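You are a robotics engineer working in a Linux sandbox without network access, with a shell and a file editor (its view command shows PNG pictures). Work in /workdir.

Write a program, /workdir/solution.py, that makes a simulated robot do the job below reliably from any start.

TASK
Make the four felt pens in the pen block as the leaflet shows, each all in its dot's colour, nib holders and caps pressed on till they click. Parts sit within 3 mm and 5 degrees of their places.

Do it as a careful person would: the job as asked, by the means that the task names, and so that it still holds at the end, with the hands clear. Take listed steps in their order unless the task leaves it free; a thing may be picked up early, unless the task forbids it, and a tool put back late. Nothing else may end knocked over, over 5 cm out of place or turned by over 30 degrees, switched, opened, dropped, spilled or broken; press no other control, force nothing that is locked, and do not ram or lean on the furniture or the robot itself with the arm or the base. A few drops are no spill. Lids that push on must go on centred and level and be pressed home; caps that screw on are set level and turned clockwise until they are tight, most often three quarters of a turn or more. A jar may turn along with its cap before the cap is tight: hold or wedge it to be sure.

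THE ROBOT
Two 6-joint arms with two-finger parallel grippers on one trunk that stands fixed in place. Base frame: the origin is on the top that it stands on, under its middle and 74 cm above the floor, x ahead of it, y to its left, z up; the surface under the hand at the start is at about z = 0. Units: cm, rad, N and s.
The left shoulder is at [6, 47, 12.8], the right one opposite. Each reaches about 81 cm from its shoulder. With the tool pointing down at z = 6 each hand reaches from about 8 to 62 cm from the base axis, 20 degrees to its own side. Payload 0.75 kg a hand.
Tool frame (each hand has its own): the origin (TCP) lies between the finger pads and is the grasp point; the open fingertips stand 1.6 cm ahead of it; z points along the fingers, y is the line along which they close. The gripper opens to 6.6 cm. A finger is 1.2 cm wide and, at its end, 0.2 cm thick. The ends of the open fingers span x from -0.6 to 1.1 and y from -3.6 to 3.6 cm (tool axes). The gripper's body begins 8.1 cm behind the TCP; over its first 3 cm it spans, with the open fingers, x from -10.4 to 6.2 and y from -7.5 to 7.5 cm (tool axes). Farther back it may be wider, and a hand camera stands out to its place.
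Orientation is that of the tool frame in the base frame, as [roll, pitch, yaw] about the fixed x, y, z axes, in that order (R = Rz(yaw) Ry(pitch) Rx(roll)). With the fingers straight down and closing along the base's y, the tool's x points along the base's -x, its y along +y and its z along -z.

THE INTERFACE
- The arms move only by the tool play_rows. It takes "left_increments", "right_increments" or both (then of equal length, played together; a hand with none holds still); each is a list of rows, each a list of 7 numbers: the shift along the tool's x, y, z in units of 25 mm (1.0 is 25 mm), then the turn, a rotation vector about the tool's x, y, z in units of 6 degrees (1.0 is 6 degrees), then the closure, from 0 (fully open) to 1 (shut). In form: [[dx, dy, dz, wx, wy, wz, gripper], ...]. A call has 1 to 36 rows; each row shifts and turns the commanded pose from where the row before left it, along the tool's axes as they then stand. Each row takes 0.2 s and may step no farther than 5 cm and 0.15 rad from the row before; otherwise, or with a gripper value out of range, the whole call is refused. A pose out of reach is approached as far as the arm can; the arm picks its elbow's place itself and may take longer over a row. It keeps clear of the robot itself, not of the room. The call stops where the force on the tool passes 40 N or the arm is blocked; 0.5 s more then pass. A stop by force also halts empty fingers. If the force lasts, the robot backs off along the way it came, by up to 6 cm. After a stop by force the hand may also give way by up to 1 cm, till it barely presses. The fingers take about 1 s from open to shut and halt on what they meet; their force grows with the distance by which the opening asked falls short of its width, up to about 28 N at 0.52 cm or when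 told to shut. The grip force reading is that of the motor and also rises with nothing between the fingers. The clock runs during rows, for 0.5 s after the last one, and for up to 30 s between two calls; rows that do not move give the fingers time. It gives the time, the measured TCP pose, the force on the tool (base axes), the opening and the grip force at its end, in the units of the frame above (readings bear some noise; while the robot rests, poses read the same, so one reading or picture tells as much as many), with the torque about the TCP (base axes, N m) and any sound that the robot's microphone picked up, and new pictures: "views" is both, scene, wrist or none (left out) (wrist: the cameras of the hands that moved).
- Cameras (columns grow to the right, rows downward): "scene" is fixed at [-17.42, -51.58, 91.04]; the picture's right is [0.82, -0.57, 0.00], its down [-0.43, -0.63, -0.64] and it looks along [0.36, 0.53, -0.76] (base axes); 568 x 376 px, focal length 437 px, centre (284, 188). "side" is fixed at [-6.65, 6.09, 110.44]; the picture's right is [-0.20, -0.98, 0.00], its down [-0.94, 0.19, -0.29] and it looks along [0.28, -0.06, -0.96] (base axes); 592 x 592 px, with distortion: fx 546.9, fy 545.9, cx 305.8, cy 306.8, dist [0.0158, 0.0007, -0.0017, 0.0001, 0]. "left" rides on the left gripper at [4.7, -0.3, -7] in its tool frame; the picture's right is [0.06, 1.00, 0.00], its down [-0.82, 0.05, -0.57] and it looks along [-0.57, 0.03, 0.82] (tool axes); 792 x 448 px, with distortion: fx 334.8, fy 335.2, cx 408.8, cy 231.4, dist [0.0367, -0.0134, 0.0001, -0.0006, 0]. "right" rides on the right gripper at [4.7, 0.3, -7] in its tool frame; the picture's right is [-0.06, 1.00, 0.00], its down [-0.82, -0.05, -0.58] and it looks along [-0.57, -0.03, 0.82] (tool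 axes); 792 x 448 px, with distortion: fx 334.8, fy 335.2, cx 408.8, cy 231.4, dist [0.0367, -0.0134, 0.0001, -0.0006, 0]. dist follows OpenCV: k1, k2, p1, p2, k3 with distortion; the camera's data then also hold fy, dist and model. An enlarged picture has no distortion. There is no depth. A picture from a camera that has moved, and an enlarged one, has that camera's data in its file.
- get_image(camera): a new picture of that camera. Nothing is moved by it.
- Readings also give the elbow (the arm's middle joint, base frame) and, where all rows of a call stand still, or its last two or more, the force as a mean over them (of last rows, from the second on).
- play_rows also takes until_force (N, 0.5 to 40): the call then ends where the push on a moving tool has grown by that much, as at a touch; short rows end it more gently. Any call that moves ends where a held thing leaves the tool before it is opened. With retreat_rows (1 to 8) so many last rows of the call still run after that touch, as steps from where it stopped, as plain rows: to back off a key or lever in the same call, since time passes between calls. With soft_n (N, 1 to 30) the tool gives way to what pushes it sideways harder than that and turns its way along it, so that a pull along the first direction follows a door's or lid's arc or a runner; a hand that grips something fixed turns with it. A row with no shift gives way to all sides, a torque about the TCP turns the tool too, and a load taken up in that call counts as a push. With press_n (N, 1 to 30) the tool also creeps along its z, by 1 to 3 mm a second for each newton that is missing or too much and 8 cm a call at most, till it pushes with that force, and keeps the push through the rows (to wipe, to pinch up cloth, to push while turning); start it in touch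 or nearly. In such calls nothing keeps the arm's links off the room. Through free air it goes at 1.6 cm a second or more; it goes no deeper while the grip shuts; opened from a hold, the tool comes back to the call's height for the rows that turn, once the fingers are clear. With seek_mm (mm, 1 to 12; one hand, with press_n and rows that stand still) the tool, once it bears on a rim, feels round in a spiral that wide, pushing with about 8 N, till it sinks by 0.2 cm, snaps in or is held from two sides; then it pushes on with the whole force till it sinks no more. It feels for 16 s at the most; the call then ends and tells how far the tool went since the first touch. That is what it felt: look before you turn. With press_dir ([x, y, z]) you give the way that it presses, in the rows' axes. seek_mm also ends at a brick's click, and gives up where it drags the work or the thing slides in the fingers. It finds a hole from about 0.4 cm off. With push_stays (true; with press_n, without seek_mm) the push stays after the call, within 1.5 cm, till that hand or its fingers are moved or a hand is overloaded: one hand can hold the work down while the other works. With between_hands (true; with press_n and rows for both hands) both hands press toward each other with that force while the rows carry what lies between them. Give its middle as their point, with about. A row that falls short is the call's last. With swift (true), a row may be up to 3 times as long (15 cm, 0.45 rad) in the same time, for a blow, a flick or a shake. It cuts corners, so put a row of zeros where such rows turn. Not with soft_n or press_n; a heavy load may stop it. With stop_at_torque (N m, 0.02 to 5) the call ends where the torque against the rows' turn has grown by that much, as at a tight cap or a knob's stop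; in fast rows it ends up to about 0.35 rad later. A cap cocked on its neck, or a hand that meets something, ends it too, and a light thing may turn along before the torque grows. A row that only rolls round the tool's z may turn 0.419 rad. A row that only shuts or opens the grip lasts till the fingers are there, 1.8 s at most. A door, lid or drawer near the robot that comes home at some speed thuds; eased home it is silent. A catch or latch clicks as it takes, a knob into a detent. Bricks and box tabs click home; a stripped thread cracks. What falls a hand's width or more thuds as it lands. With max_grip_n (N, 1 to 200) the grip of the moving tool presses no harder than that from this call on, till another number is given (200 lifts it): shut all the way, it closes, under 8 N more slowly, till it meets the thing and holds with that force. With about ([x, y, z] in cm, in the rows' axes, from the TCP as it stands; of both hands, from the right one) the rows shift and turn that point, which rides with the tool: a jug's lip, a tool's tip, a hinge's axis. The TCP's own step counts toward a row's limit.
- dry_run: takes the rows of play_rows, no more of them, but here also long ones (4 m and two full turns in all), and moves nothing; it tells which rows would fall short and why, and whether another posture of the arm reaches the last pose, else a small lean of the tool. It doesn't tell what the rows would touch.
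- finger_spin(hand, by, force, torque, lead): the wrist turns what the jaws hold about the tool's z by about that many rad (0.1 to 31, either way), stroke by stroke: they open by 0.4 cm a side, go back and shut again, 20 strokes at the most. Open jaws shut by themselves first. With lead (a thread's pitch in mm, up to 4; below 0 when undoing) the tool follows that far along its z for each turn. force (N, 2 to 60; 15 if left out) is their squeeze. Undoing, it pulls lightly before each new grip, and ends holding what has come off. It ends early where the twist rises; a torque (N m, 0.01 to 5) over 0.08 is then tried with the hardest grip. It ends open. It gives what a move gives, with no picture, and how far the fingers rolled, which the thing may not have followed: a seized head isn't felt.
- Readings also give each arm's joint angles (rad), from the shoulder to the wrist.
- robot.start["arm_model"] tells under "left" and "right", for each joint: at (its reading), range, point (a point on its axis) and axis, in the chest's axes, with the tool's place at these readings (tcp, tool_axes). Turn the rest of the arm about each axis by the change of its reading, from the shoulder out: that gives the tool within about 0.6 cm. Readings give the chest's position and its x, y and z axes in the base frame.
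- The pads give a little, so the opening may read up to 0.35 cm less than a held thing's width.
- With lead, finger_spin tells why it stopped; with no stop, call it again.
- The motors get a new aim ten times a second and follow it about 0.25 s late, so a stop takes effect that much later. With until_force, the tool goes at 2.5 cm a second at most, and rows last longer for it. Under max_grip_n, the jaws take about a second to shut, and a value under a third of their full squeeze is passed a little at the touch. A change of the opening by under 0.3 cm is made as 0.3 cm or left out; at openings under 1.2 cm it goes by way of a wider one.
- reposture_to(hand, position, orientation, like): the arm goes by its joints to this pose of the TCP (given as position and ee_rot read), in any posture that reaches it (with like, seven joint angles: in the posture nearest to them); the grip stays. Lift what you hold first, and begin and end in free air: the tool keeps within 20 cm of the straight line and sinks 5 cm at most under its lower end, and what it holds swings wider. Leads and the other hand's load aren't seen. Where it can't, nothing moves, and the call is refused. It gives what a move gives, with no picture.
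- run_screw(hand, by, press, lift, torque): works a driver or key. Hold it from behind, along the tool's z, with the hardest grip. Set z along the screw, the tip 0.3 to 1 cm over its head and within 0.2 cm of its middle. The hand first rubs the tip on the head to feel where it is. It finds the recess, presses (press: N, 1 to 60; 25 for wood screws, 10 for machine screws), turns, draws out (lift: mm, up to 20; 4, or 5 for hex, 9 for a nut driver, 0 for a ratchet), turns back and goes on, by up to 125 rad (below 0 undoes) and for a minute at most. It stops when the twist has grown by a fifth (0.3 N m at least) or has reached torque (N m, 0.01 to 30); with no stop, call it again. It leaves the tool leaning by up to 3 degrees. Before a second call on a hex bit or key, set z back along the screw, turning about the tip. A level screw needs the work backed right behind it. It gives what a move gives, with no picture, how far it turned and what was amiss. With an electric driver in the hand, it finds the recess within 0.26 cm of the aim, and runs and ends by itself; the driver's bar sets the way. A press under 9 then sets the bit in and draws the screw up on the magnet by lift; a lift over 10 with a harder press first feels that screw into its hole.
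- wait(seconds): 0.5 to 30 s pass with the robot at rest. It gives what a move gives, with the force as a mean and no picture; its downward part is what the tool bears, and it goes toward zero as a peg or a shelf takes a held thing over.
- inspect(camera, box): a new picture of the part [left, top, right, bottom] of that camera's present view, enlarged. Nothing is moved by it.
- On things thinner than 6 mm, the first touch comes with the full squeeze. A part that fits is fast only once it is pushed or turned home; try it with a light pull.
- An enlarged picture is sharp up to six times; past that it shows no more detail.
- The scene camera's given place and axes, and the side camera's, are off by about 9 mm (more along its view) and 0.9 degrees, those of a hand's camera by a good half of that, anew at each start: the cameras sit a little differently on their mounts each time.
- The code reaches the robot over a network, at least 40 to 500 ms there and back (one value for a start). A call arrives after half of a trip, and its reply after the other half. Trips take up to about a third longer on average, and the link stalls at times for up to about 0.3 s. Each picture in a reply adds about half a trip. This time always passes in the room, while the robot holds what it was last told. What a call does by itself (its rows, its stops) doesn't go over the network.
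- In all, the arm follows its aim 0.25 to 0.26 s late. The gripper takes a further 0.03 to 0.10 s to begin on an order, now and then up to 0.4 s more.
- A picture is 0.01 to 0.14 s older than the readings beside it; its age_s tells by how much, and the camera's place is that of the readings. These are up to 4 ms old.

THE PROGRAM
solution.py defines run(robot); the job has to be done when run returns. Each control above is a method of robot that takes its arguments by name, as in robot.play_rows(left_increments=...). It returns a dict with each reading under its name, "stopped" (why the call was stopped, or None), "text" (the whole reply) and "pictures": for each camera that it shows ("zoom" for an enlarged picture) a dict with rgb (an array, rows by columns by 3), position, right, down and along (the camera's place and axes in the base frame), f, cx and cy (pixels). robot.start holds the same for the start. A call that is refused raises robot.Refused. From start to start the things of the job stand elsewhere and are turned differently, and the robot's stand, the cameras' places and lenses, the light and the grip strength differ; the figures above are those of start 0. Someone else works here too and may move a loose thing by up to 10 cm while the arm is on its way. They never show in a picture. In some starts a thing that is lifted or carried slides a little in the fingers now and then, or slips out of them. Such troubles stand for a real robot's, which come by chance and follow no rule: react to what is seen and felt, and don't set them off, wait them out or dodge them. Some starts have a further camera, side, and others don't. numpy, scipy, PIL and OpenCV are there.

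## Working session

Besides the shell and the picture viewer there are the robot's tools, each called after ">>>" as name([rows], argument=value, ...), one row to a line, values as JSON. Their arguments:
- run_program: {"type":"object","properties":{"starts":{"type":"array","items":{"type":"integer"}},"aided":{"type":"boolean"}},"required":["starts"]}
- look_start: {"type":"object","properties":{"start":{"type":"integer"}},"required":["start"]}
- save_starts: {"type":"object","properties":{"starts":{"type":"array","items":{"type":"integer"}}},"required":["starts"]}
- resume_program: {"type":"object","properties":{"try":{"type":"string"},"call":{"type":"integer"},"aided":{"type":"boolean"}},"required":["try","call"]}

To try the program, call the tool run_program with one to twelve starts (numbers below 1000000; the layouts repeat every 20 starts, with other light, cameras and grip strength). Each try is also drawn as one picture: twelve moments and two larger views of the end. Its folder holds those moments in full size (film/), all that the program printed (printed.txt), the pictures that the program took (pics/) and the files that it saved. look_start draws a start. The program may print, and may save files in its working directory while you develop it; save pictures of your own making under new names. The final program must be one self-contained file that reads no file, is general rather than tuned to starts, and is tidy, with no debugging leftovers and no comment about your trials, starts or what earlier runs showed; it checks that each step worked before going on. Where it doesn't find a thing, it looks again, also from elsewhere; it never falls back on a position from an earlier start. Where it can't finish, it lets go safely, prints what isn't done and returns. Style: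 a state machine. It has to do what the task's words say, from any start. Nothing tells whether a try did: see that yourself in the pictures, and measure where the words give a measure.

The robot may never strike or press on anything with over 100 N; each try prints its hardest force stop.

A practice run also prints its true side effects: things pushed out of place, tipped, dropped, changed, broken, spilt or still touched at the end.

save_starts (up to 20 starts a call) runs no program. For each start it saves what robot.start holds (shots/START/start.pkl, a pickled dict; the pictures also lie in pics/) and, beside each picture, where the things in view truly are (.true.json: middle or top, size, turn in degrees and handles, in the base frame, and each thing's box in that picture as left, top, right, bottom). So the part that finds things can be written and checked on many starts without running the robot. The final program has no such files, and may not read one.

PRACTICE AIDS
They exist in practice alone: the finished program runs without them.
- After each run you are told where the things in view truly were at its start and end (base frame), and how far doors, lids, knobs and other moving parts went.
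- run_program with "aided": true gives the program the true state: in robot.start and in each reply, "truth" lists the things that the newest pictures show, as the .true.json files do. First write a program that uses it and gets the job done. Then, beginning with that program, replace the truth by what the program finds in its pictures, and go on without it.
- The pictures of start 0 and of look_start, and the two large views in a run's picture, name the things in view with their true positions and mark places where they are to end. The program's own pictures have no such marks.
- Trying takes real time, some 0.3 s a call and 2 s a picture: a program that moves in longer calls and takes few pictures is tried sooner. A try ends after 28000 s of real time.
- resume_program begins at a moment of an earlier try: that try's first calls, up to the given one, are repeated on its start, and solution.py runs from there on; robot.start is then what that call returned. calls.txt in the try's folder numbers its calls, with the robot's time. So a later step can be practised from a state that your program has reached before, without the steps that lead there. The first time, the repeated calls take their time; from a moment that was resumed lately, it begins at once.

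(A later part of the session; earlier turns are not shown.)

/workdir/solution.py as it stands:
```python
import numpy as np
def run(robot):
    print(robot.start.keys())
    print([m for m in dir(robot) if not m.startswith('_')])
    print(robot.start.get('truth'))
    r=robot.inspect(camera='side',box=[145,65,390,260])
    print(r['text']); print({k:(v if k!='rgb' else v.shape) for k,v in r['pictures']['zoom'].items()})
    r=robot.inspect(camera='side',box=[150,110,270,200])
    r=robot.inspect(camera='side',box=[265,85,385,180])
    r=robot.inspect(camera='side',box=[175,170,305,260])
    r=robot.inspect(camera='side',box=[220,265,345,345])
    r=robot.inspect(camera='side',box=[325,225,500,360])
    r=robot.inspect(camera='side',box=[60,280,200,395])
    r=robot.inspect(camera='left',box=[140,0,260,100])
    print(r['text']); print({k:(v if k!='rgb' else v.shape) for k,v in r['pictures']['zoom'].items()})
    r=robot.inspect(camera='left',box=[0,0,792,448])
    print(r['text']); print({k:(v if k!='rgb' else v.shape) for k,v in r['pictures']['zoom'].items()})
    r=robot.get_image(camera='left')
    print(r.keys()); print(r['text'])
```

View /workdir/viz/a.png

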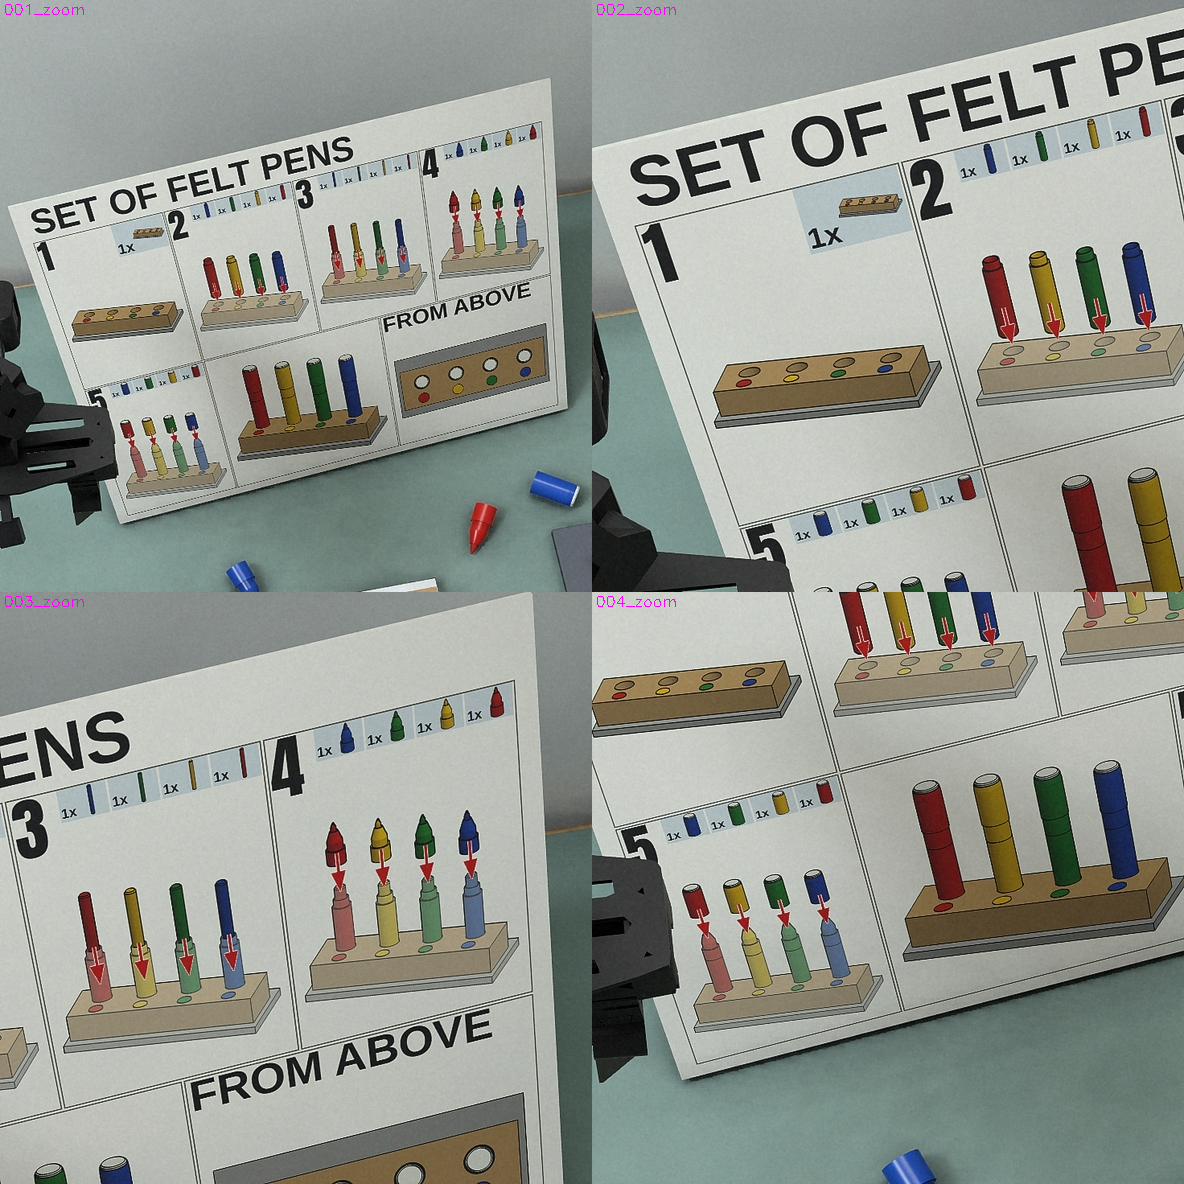

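View /workdir/viz/b.png

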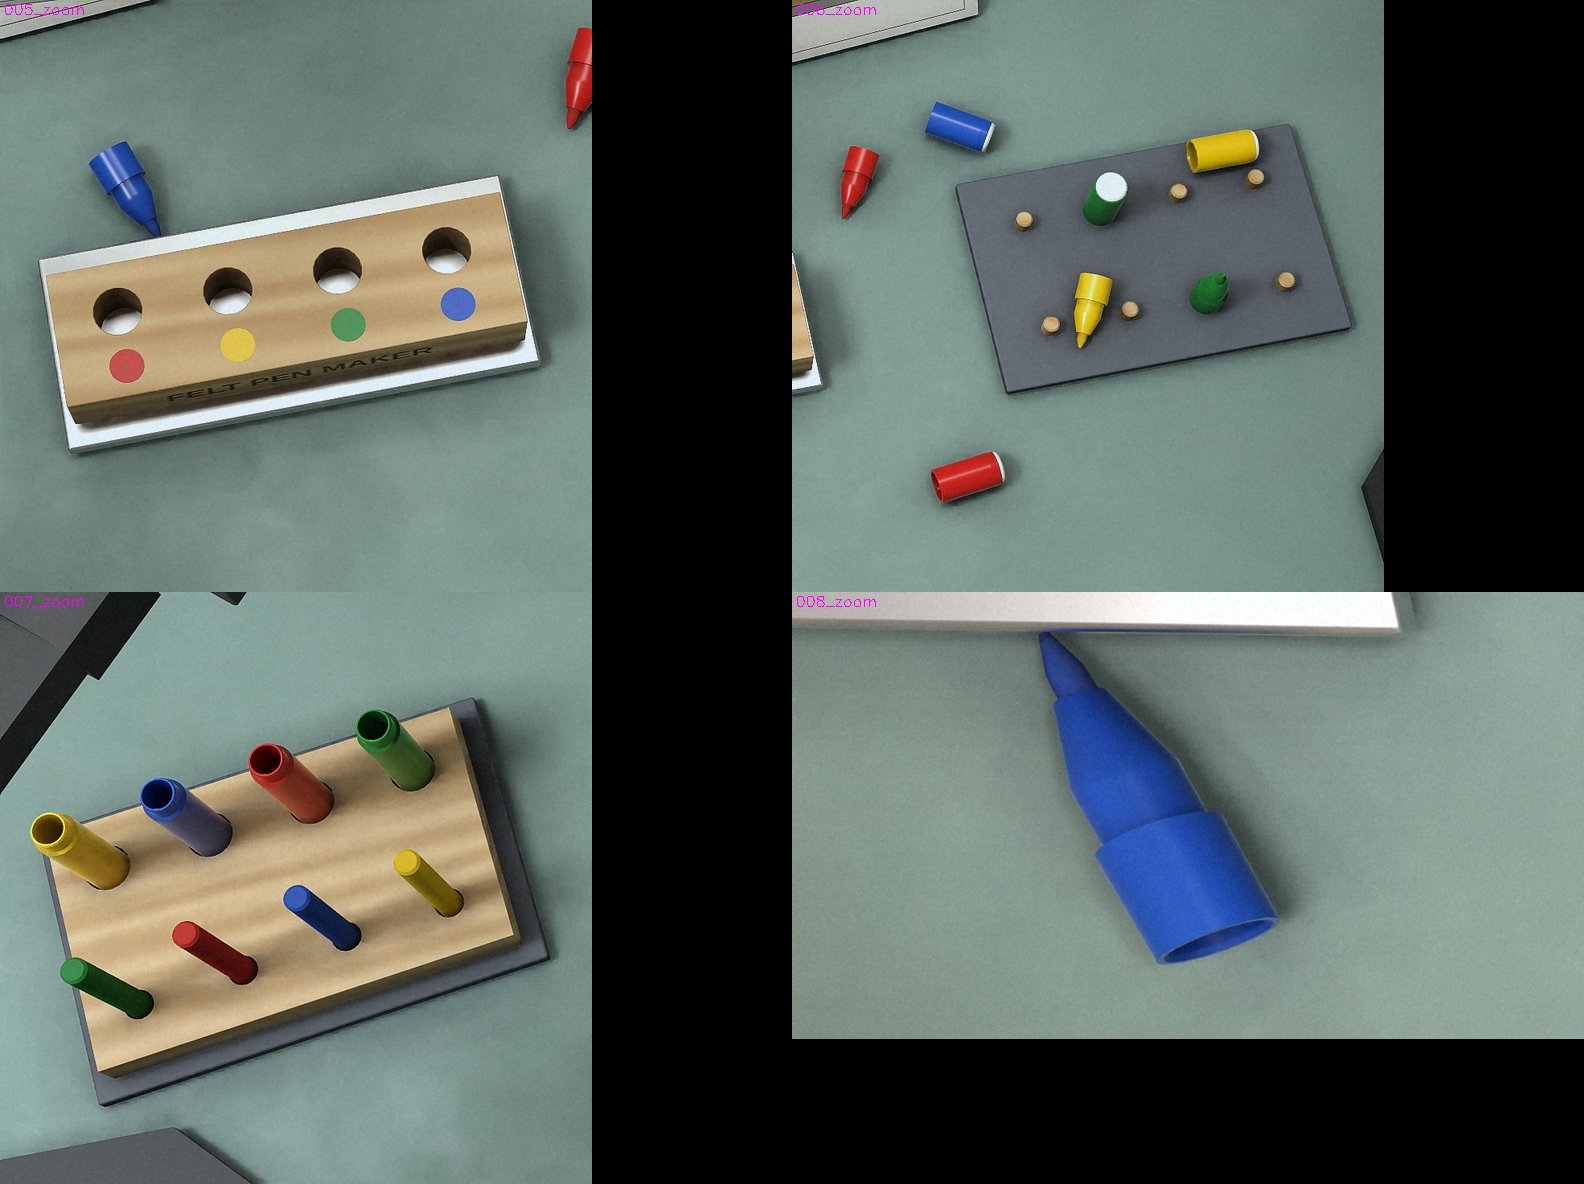

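```bash
cd /workdir; cat > dev/exp_base.py <<'E'
import numpy as np, pickle, time, os
from scipy.spatial.transform import Rotation as Rot
LOG=[]
def rpy(a): return Rot.from_euler('xyz',a).as_matrix()
def rv(v): return Rot.from_rotvec(v).as_matrix()
def logv(R): return Rot.from_matrix(R).as_rotvec()
DOWN=np.diag([-1.,1,-1])
def down(yaw=0,pitch=0,roll=0):
    return rv([0,0,np.radians(yaw)])@DOWN@rv([0,np.radians(pitch),0])@rv([np.radians(roll),0,0])
class A:
    def __init__(s,robot,h):
        s.r=robot;s.h=h;s.last=robot.start
        s.p=np.array(robot.start[h+'_position'],float);s.R=rpy(robot.start[h+'_ee_rot']);s.g=0.
    def pose(s): return np.array(s.last[s.h+'_position']),rpy(s.last[s.h+'_ee_rot'])
    def log(s,r,tag):
        d={k:v for k,v in r.items() if k!='pictures'}
        d['cams']={c:{k:v for k,v in p.items() if k!='rgb'} for c,p in r.get('pictures',{}).items()}
        d['tag']=tag;d['hand']=s.h;d['cmd']=(s.p.copy(),s.R.copy());LOG.append(d)
    def go(s,p=None,R=None,g=None,step=2.5,hold=0,tag='',show=True,**kw):
        p=s.p if p is None else np.array(p,float);R=s.R if R is None else R
        if g is not None: s.g=g
        w=logv(s.R.T@R)
        n=int(max(1,np.ceil(np.linalg.norm(p-s.p)/step),np.ceil(np.linalg.norm(w)/0.12)))
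        rows=[];Rc=s.R
        for i in range(n):
            rows.append([*(Rc.T@(p-s.p)/n/2.5),*(np.degrees(w/n)/6),s.g]);Rc=Rc@rv(w/n)
        rows+= [[0,0,0,0,0,0,s.g]]*hold
        rows=[[float(x) for x in r] for r in rows]
        for i in range(0,len(rows),36):
            r=s.r.play_rows(**{s.h+'_increments':rows[i:i+36]},**kw)
        s.p=p;s.R=R;s.last=r;s.log(r,tag)
        if show: s.show(tag)
        return r
    def show(s,tag=''):
        r=s.last;p,R=s.pose()
        print(f"{tag:10s} t={r['clock']:.1f} cmd {np.round(s.p,2)} err {np.round(p-s.p,2)} rot {np.round(np.degrees(logv(R@s.R.T)),2)} F {r[s.h+'_wrist_force']} w {r[s.h+'_gripper_width']} gf {r[s.h+'_grasp_force']} stop {r['stopped']}")
    def zoom(s,box,tag='',cam=None):
        r=s.r.inspect(camera=cam or s.h,box=[int(b) for b in box]);r.update({k:v for k,v in s.last.items() if k not in r});s.log(r,'zoom '+tag);return r['pictures']['zoom']
    def img(s,tag='',cam=None):
        r=s.r.get_image(camera=cam or s.h);r.update({k:v for k,v in s.last.items() if k not in r});s.log(r,'img '+tag);return r['pictures'][cam or s.h]
def save(): pickle.dump(LOG,open('log.pkl','wb'))
E
cat > dev/e1.py <<'E'
def run(robot):
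    print(os.getcwd(), os.path.exists('/workdir/dev/e1.py'))
    a=A(robot,'left')
    t=time.time()
    r=a.go(tag='still'); print(r['text']); print(r.keys())
    print(robot.dry_run(left_increments=[[0,0,1,0,0,0,0]]))
    print(robot.dry_run(left_increments=[[-20,0,1,0,0,0,0]]))
    a.go([28,3,22],down(0),tag='over')
    a.go(tag='still');a.go(tag='still')
    a.go([28,3,14],tag='down')
    a.go(tag='still',hold=5)
    for ax in range(3):
        for sg in (1,-1,-1,1):
            for k in range(5):
                d=np.zeros(3);d[ax]=0.2*sg
                a.go(a.p+d,tag=f'ax{ax} {sg}')
    print('real',time.time()-t)
    save()
E
cat dev/exp_base.py dev/e1.py > solution.py
```

```text
(no output)
```

>>> run_program(starts=[0])

```text
start 0: the program ran to its end; ended at 70 s after 68 calls; force stops 0; side effects: none; picture: runs/003_start0/film.png
truly, at the start (base frame, cm): red pen barrel middle [30.2, 34.3, 5.3], turned -82.0 degrees; red ink core middle [22.6, 38.3, 5.7], turned -82.0 degrees; yellow pen barrel middle [28.8, 44.2, 5.3], turned -82.0 degrees; yellow ink core middle [23.9, 28.4, 5.7], turned -82.0 degrees; green pen barrel middle [30.9, 29.4, 5.3], turned -82.0 degrees; green ink core middle [21.9, 43.3, 5.7], turned -82.0 degrees; blue pen barrel middle [29.5, 39.3, 5.3], turned -82.0 degrees; blue ink core middle [23.3, 33.4, 5.7], turned -82.0 degrees; red nib holder middle [35.1, -10.6, 0.9], turned 151.0 degrees; red jumbo cap middle [15.3, -13.4, 1.1], turned 97.0 degrees; yellow nib holder middle [23.8, -22.9, 1.6], turned 100.0 degrees; yellow jumbo cap middle [32.6, -33.9, 1.8], turned 0.0 degrees; green nib holder middle [23.5, -30.5, 3.1], turned -90.0 degrees; green jumbo cap middle [30.5, -25.5, 2.8],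 turned -90.0 degrees; blue nib holder middle [33.6, 10.3, 0.8], turned 147.0 degrees; blue jumbo cap middle [37.6, -18.1, 1.1], turned 57.0 degrees
truly, at the end (base frame, cm): red pen barrel middle [30.2, 34.3, 5.3], turned -82.0 degrees; red ink core middle [22.6, 38.3, 5.7], turned -82.0 degrees; yellow pen barrel middle [28.8, 44.2, 5.3], turned -82.0 degrees; yellow ink core middle [23.9, 28.4, 5.7], turned -82.0 degrees; green pen barrel middle [30.9, 29.4, 5.3], turned -82.0 degrees; green ink core middle [21.9, 43.3, 5.7], turned -82.0 degrees; blue pen barrel middle [29.5, 39.3, 5.3], turned -82.0 degrees; blue ink core middle [23.3, 33.4, 5.7], turned -82.0 degrees; red nib holder middle [35.1, -10.6, 0.9], turned 151.0 degrees; red jumbo cap middle [15.3, -13.4, 1.1], turned 97.0 degrees; yellow nib holder middle [23.8, -22.9, 1.6], turned 100.0 degrees; yellow jumbo cap middle [32.6, -33.9, 1.8], turned 0.0 degrees; green nib holder middle [23.5, -30.5, 3.1], turned -90.0 degrees; green jumbo cap middle [30.5, -25.5, 2.8], turned -90.0 degrees; blue nib holder middle [33.6, 10.3, 0.8], turned 147.0 degrees; blue jumbo cap middle [37.6, -18.1, 1.1], turned 57.0 degrees
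.02] F [3.6, -8.5, -0.1] w 6.59 gf 0.1 stop None
ax2 1      t=51.9 cmd [28.   3.  14.4] err [-0.04 -0.05 -1.33] rot [1.58 0.4  0.03] F [1.7, -4.0, -2.0] w 6.59 gf 0.1 stop None
ax2 1      t=52.9 cmd [28.   3.  14.6] err [-0.06  0.06 -1.47] rot [1.81 0.52 0.02] F [1.2, -0.3, -2.0] w 6.59 gf 0.0 stop None
ax2 1      t=53.9 cmd [28.   3.  14.8] err [-0.04  0.02 -1.32] rot [1.81 0.52 0.08] F [0.2, -0.4, -3.6] w 6.59 gf 0.0 stop None
ax2 1      t=54.9 cmd [28.  3. 15.] err [-0.04  0.   -1.38] rot [1.7  0.52 0.08] F [0.2, 0.4, -3.6] w 6.59 gf 0.1 stop None
ax2 -1     t=56.0 cmd [28.   3.  14.8] err [-0.01 -0.01 -1.11] rot [1.7  0.52 0.08] F [0.2, -1.8, -1.4] w 6.59 gf 0.0 stop None
ax2 -1     t=57.0 cmd [28.   3.  14.6] err [ 0.02 -0.1  -0.96] rot [1.41 0.29 0.02] F [3.9, -8.4, 0.9] w 6.59 gf 0.2 stop None
ax2 -1     t=58.0 cmd [28.   3.  14.4] err [ 0.04 -0.11 -0.88] rot [1.29 0.29 0.02] F [3.8, -9.0, 1.5] w 6.59 gf 0.0 stop None
ax2 -1     t=59.0 cmd [28.   3.  14.2] err [ 0.01 -0.1  -0.87] rot [1.29 0.29 0.02] F [3.3, -7.4, 2.1] w 6.59 gf 0.0 stop None
ax2 -1     t=60.0 cmd [28.  3. 14.] err [ 0.02 -0.06 -0.8 ] rot [1.29 0.17 0.02] F [4.0, -7.2, 0.8] w 6.59 gf 0.1 stop None
ax2 -1     t=61.0 cmd [28.   3.  13.8] err [ 0.01 -0.07 -0.71] rot [1.24 0.17 0.03] F [2.8, -5.7, 0.0] w 6.59 gf 0.1 stop None
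ax2 -1     t=62.0 cmd [28.   3.  13.6] err [ 0.04 -0.13 -0.55] rot [ 1.01  0.11 -0.02] F [2.6, -7.0, 0.8] w 6.59 gf 0.0 stop None
ax2 -1     t=63.0 cmd [28.   3.  13.4] err [ 0.02 -0.11 -0.63] rot [ 1.01  0.11 -0.02] F [3.8, -6.4, 1.4] w 6.59 gf 0.0 stop None
ax2 -1     t=64.0 cmd [28.   3.  13.2] err [ 0.04 -0.13 -0.43] rot [ 0.89  0.11 -0.02] F [2.7, -5.0, 1.8] w 6.59 gf 0.0 stop None
ax2 -1     t=65.1 cmd [28.  3. 13.] err [ 0.01 -0.08 -0.46] rot [ 0.89  0.11 -0.02] F [2.6, -5.9, 1.0] w 6.59 gf 0.0 stop None
ax2 1      t=66.1 cmd [28.   3.  13.2] err [ 0.01 -0.07 -0.66] rot [ 0.89  0.11 -0.02] F [2.2, -5.2, 0.1] w 6.59 gf 0.1 stop None
ax2 1      t=67.1 cmd [28.   3.  13.4] err [-0.03  0.   -0.82] rot [ 1.18  0.23 -0.04] F [-1.6, 0.1, -1.8] w 6.59 gf 0.0 stop None
ax2 1      t=68.1 cmd [28.   3.  13.6] err [-0.05  0.04 -0.99] rot [1.29 0.17 0.03] F [-0.1, 0.9, -2.1] w 6.59 gf 0.0 stop None
ax2 1      t=69.2 cmd [28.   3.  13.8] err [-0.05  0.08 -1.01] rot [1.41 0.29 0.03] F [-0.9, 2.6, -3.0] w 6.59 gf 0.1 stop None
ax2 1      t=70.2 cmd [28.  3. 14.] err [-0.05  0.08 -1.03] rot [1.41 0.29 0.03] F [-1.0, 1.9, -2.7] w 6.59 gf 0.0 stop None
real 55.765307664871216
```

```bash
cd /workdir; cat runs/003*/printed.txt; ls runs/003*
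```

```text
/workdir/runs/003_start0 True
still      t=0.9 cmd [34.22 23.93 22.4 ] err [0. 0. 0.] rot [0. 0. 0.] F [-1.1, 0.2, 0.1] w 6.59 gf 0.0 stop None
clock: 0.9
left_position: [34.22, 23.93, 22.4]
left_ee_rot: [3.133, -0.01, 3.138]
left_wrist_force: [-1.1, 0.2, 0.1]
left_mean force: [-0.88, 0.51, -0.06]
left_torque: [-0.04, 0.03, 0.02]
left_gripper_width: 6.59
left_grasp_force: 0.0
left_joint angles: [0.686, 0.026, 0.0, 1.553, 0.0, 1.578, 0.681]
left_elbow: [11.19, 42.69, 42.6]
right_position: [39.62, -47.07, 21.75]
right_ee_rot: [3.141, -0.012, 3.14]
right_wrist_force: [0.3, -0.7, 1.1]
right_mean force: [0.34, -0.09, 0.54]
right_torque: [0.04, 0.14, 0.02]
right_gripper_width: 6.59
right_grasp_force: 0.0
right_joint angles: [-0.002, -0.068, 0.0, 1.686, 0.0, 1.536, -0.002]
right_elbow: [9.89, -46.99, 43.11]
left joints allow a turn about the tool's z of: [3.665, -2.269]
chest position: [-0.0, -0.02, 12.79]
chest axes: [[1.0, 0.0, 0.0], [0.0, 1.0, 0.0], [0.0, 0.0, 1.0]]
dict_keys(['stopped', 'text', 'clock', 'left_position', 'left_ee_rot', 'left_wrist_force', 'left_mean force', 'left_torque', 'left_gripper_width', 'left_grasp_force', 'left_joint angles', 'left_elbow', 'right_position', 'right_ee_rot', 'right_wrist_force', 'right_mean force', 'right_torque', 'right_gripper_width', 'right_grasp_force', 'right_joint angles', 'right_elbow', "left joints allow a turn about the tool's z of", 'chest position', 'chest axes', 'pictures'])
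{'stopped': None, 'text': 'every row is in reach', 'every row is in reach': '', 'pictures': {}}
{'stopped': None, 'text': 'left hand would fall short: row 1 (row 1: the arm is stretched; short by 30.5 cm and 0.0 rad; no clear posture reaches the last pose from here)', 'left hand would fall short': 'row 1 (row 1: the arm is stretched; short by 30.5 cm and 0.0 rad; no clear posture reaches the last pose from here)', 'pictures': {}}
over       t=4.1 cmd [28.  3. 22.] err [-0.12  0.01 -0.06] rot [ 0.21  0.11 -0.32] F [-3.7, 7.3, -3.6] w 6.59 gf 0.0 stop None
still      t=5.1 cmd [28.  3. 22.] err [-0.08 -0.04 -0.05] rot [ 0.21 -0.   -0.21] F [-4.0, 7.9, -3.3] w 6.59 gf 0.0 stop None
still      t=6.1 cmd [28.  3. 22.] err [-0.08 -0.06 -0.03] rot [ 0.21 -0.   -0.21] F [-3.8, 6.9, -3.5] w 6.59 gf 0.1 stop None
down       t=7.7 cmd [28.  3. 14.] err [-0.06 -0.08 -0.87] rot [ 1.18  0.51 -0.33] F [3.3, -7.1, 0.7] w 6.59 gf 0.0 stop None
still      t=9.8 cmd [28.  3. 14.] err [-0.07 -0.05 -0.9 ] rot [ 1.18  0.51 -0.21] F [3.8, -7.6, 0.3] w 6.59 gf 0.2 stop None
ax0 1      t=10.7 cmd [28.2  3.  14. ] err [-0.17  0.05 -0.9 ] rot [ 1.18  0.51 -0.1 ] F [0.4, 0.9, -1.7] w 6.59 gf 0.2 stop None
ax0 1      t=11.7 cmd [28.4  3.  14. ] err [-0.16  0.07 -0.78] rot [ 1.01  0.4  -0.04] F [-0.7, 2.9, -2.6] w 6.59 gf 0.1 stop None
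ax0 1      t=12.7 cmd [28.6  3.  14. ] err [-0.15  0.09 -0.57] rot [0.78 0.29 0.02] F [-1.5, 3.0, -2.9] w 6.59 gf 0.1 stop None
ax0 1      t=13.8 cmd [28.8  3.  14. ] err [-0.13  0.09 -0.31] rot [ 0.61  0.06 -0.03] F [-2.4, 4.9, -2.9] w 6.59 gf 0.0 stop None
ax0 1      t=14.8 cmd [29.  3. 14.] err [-0.18 -0.03 -0.01] rot [ 0.38 -0.11 -0.03] F [-3.4, 6.3, -3.0] w 6.59 gf 0.0 stop None
ax0 -1     t=15.8 cmd [28.8  3.  14. ] err [ 0.03 -0.04  0.  ] rot [ 0.38 -0.11 -0.03] F [-1.2, 0.7, -0.4] w 6.59 gf 0.0 stop None
ax0 -1     t=16.7 cmd [28.6  3.  14. ] err [ 0.12 -0.1   0.  ] rot [ 0.38 -0.11 -0.09] F [1.7, -2.1, 0.5] w 6.59 gf 0.2 stop None
ax0 -1     t=17.8 cmd [28.4  3.  14. ] err [ 0.1  -0.09 -0.14] rot [ 0.61 -0.   -0.09] F [1.7, -4.3, 2.2] w 6.59 gf 0.0 stop None
ax0 -1     t=18.7 cmd [28.2  3.  14. ] err [ 0.12 -0.05 -0.35] rot [ 0.84  0.11 -0.09] F [2.6, -4.4, 1.7] w 6.59 gf 0.2 stop None
ax0 -1     t=19.8 cmd [28.  3. 14.] err [ 0.19 -0.05 -0.52] rot [ 1.01  0.23 -0.09] F [2.4, -6.5, 1.3] w 6.59 gf 0.0 stop None
ax0 -1     t=20.8 cmd [27.8  3.  14. ] err [ 0.21 -0.03 -0.67] rot [ 1.12  0.29 -0.09] F [4.0, -7.3, 1.6] w 6.59 gf 0.1 stop None
ax0 -1     t=21.8 cmd [27.6  3.  14. ] err [ 0.17 -0.08 -0.84] rot [ 1.29  0.29 -0.09] F [4.6, -7.3, 1.5] w 6.59 gf 0.1 stop None
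ax0 -1     t=22.8 cmd [27.4  3.  14. ] err [ 0.18 -0.05 -0.99] rot [ 1.47  0.4  -0.1 ] F [3.9, -8.2, 0.7] w 6.59 gf 0.1 stop None
ax0 -1     t=23.8 cmd [27.2  3.  14. ] err [ 0.17 -0.05 -1.05] rot [ 1.41  0.4  -0.1 ] F [4.5, -8.4, 0.5] w 6.59 gf 0.0 stop None
ax0 -1     t=24.7 cmd [27.  3. 14.] err [ 0.15 -0.05 -0.93] rot [ 1.41  0.4  -0.1 ] F [4.8, -8.6, 0.6] w 6.59 gf 0.1 stop None
ax0 1      t=25.7 cmd [27.2  3.  14. ] err [-0.06 -0.04 -0.92] rot [ 1.41  0.4  -0.1 ] F [2.5, -4.4, -0.8] w 6.59 gf 0.0 stop None
ax0 1      t=26.7 cmd [27.4  3.  14. ] err [-0.12 -0.01 -0.91] rot [ 1.41  0.29 -0.04] F [0.1, -0.1, -2.1] w 6.59 gf 0.0 stop None
ax0 1      t=27.7 cmd [27.6  3.  14. ] err [-0.14  0.04 -0.84] rot [ 1.29  0.29 -0.04] F [-1.5, 1.6, -1.6] w 6.59 gf 0.1 stop None
ax0 1      t=28.8 cmd [27.8  3.  14. ] err [-0.16  0.03 -0.64] rot [1.01 0.17 0.03] F [-2.2, 4.5, -3.0] w 6.59 gf 0.0 stop None
ax0 1      t=29.7 cmd [28.  3. 14.] err [-0.11  0.04 -0.4 ] rot [0.78 0.11 0.03] F [-2.4, 4.2, -2.0] w 6.59 gf 0.1 stop None
ax1 1      t=30.8 cmd [28.   3.2 14. ] err [-0.06 -0.16 -0.38] rot [0.78 0.   0.03] F [1.9, -3.8, 1.3] w 6.59 gf 0.1 stop None
ax1 1      t=31.9 cmd [28.   3.4 14. ] err [-0.04 -0.09 -0.83] rot [1.18 0.29 0.02] F [3.4, -6.9, 1.0] w 6.59 gf 0.0 stop None
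ax1 1      t=32.8 cmd [28.   3.6 14. ] err [ 0.01 -0.16 -0.98] rot [ 1.41  0.4  -0.03] F [4.0, -8.1, 0.8] w 6.59 gf 0.1 stop None
ax1 1      t=33.9 cmd [28.   3.8 14. ] err [-0.02 -0.16 -1.02] rot [ 1.41  0.4  -0.03] F [3.6, -8.9, 0.4] w 6.59 gf 0.1 stop None
ax1 1      t=34.9 cmd [28.  4. 14.] err [-0.04 -0.13 -1.  ] rot [ 1.41  0.4  -0.03] F [4.7, -8.8, 0.6] w 6.59 gf 0.2 stop None
ax1 -1     t=35.9 cmd [28.   3.8 14. ] err [-0.04  0.08 -0.97] rot [ 1.41  0.4  -0.03] F [-0.7, -0.1, -2.3] w 6.59 gf 0.1 stop None
ax1 -1     t=36.9 cmd [28.   3.6 14. ] err [ 0.09  0.13 -0.66] rot [1.01 0.17 0.03] F [-1.3, 3.4, -2.1] w 6.59 gf 0.1 stop None
ax1 -1     t=37.9 cmd [28.   3.4 14. ] err [ 0.13  0.22 -0.38] rot [ 0.72 -0.   -0.02] F [-2.3, 4.7, -2.1] w 6.59 gf 0.0 stop None
ax1 -1     t=38.9 cmd [28.   3.2 14. ] err [0.09 0.18 0.  ] rot [ 0.43 -0.17 -0.09] F [-4.7, 6.8, -2.1] w 6.59 gf 0.1 stop None
ax1 -1     t=39.9 cmd [28.  3. 14.] err [ 0.09  0.19 -0.08] rot [ 0.43 -0.17 -0.03] F [-3.4, 6.2, -1.9] w 6.59 gf 0.0 stop None
ax1 -1     t=40.9 cmd [28.   2.8 14. ] err [ 0.03  0.19 -0.04] rot [ 0.43 -0.17 -0.09] F [-2.9, 7.4, -1.8] w 6.59 gf 0.1 stop None
ax1 -1     t=41.9 cmd [28.   2.6 14. ] err [ 0.12  0.17 -0.01] rot [ 0.43 -0.17 -0.03] F [-2.9, 7.1, -1.8] w 6.59 gf 0.2 stop None
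ax1 -1     t=42.9 cmd [28.   2.4 14. ] err [ 0.11  0.18 -0.03] rot [ 0.43 -0.17 -0.09] F [-3.5, 6.2, -0.7] w 6.59 gf 0.0 stop None
ax1 -1     t=43.9 cmd [28.   2.2 14. ] err [0.12 0.18 0.02] rot [ 0.26 -0.23 -0.15] F [-4.1, 7.1, -2.9] w 6.59 gf 0.0 stop None
ax1 -1     t=44.9 cmd [28.  2. 14.] err [ 0.1   0.18 -0.07] rot [ 0.38 -0.17 -0.09] F [-4.3, 7.2, -1.6] w 6.59 gf 0.1 stop None
ax1 1      t=45.9 cmd [28.   2.2 14. ] err [ 0.1  -0.03 -0.06] rot [ 0.38 -0.17 -0.09] F [0.5, -0.7, 0.8] w 6.59 gf 0.1 stop None
ax1 1      t=46.9 cmd [28.   2.4 14. ] err [ 0.05 -0.13 -0.3 ] rot [ 0.61 -0.12 -0.09] F [2.0, -4.9, 1.3] w 6.59 gf 0.0 stop None
ax1 1      t=47.9 cmd [28.   2.6 14. ] err [ 0.03 -0.12 -0.63] rot [ 1.01  0.11 -0.02] F [2.6, -6.6, 2.5] w 6.59 gf 0.1 stop None
ax1 1      t=48.9 cmd [28.   2.8 14. ] err [-0.03 -0.14 -0.92] rot [ 1.41  0.29 -0.04] F [4.3, -8.7, 0.8] w 6.59 gf 0.0 stop None
ax1 1      t=49.9 cmd [28.  3. 14.] err [ 0.01 -0.14 -1.02] rot [1.52 0.4  0.02] F [4.1, -8.8, 0.5] w 6.59 gf 0.1 stop None
ax2 1      t=50.9 cmd [28.   3.  14.2] err [ 0.   -0.11 -1.18] rot [1.52 0.29 0.02] F [3.6, -8.5, -0.1] w 6.59 gf 0.1 stop None
ax2 1      t=51.9 cmd [28.   3.  14.4] err [-0.04 -0.05 -1.33] rot [1.58 0.4  0.03] F [1.7, -4.0, -2.0] w 6.59 gf 0.1 stop None
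ax2 1      t=52.9 cmd [28.   3.  14.6] err [-0.06  0.06 -1.47] rot [1.81 0.52 0.02] F [1.2, -0.3, -2.0] w 6.59 gf 0.0 stop None
ax2 1      t=53.9 cmd [28.   3.  14.8] err [-0.04  0.02 -1.32] rot [1.81 0.52 0.08] F [0.2, -0.4, -3.6] w 6.59 gf 0.0 stop None
ax2 1      t=54.9 cmd [28.  3. 15.] err [-0.04  0.   -1.38] rot [1.7  0.52 0.08] F [0.2, 0.4, -3.6] w 6.59 gf 0.1 stop None
ax2 -1     t=56.0 cmd [28.   3.  14.8] err [-0.01 -0.01 -1.11] rot [1.7  0.52 0.08] F [0.2, -1.8, -1.4] w 6.59 gf 0.0 stop None
ax2 -1     t=57.0 cmd [28.   3.  14.6] err [ 0.02 -0.1  -0.96] rot [1.41 0.29 0.02] F [3.9, -8.4, 0.9] w 6.59 gf 0.2 stop None
ax2 -1     t=58.0 cmd [28.   3.  14.4] err [ 0.04 -0.11 -0.88] rot [1.29 0.29 0.02] F [3.8, -9.0, 1.5] w 6.59 gf 0.0 stop None
ax2 -1     t=59.0 cmd [28.   3.  14.2] err [ 0.01 -0.1  -0.87] rot [1.29 0.29 0.02] F [3.3, -7.4, 2.1] w 6.59 gf 0.0 stop None
ax2 -1     t=60.0 cmd [28.  3. 14.] err [ 0.02 -0.06 -0.8 ] rot [1.29 0.17 0.02] F [4.0, -7.2, 0.8] w 6.59 gf 0.1 stop None
ax2 -1     t=61.0 cmd [28.   3.  13.8] err [ 0.01 -0.07 -0.71] rot [1.24 0.17 0.03] F [2.8, -5.7, 0.0] w 6.59 gf 0.1 stop None
ax2 -1     t=62.0 cmd [28.   3.  13.6] err [ 0.04 -0.13 -0.55] rot [ 1.01  0.11 -0.02] F [2.6, -7.0, 0.8] w 6.59 gf 0.0 stop None
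ax2 -1     t=63.0 cmd [28.   3.  13.4] err [ 0.02 -0.11 -0.63] rot [ 1.01  0.11 -0.02] F [3.8, -6.4, 1.4] w 6.59 gf 0.0 stop None
ax2 -1     t=64.0 cmd [28.   3.  13.2] err [ 0.04 -0.13 -0.43] rot [ 0.89  0.11 -0.02] F [2.7, -5.0, 1.8] w 6.59 gf 0.0 stop None
ax2 -1     t=65.1 cmd [28.  3. 13.] err [ 0.01 -0.08 -0.46] rot [ 0.89  0.11 -0.02] F [2.6, -5.9, 1.0] w 6.59 gf 0.0 stop None
ax2 1      t=66.1 cmd [28.   3.  13.2] err [ 0.01 -0.07 -0.66] rot [ 0.89  0.11 -0.02] F [2.2, -5.2, 0.1] w 6.59 gf 0.1 stop None
ax2 1      t=67.1 cmd [28.   3.  13.4] err [-0.03  0.   -0.82] rot [ 1.18  0.23 -0.04] F [-1.6, 0.1, -1.8] w 6.59 gf 0.0 stop None
ax2 1      t=68.1 cmd [28.   3.  13.6] err [-0.05  0.04 -0.99] rot [1.29 0.17 0.03] F [-0.1, 0.9, -2.1] w 6.59 gf 0.0 stop None
ax2 1      t=69.2 cmd [28.   3.  13.8] err [-0.05  0.08 -1.01] rot [1.41 0.29 0.03] F [-0.9, 2.6, -3.0] w 6.59 gf 0.1 stop None
ax2 1      t=70.2 cmd [28.  3. 14.] err [-0.05  0.08 -1.03] rot [1.41 0.29 0.03] F [-1.0, 1.9, -2.7] w 6.59 gf 0.0 stop None
real 55.765307664871216
calls.txt
film
film.png
log.pkl
pics
printed.txt
solution.py
```

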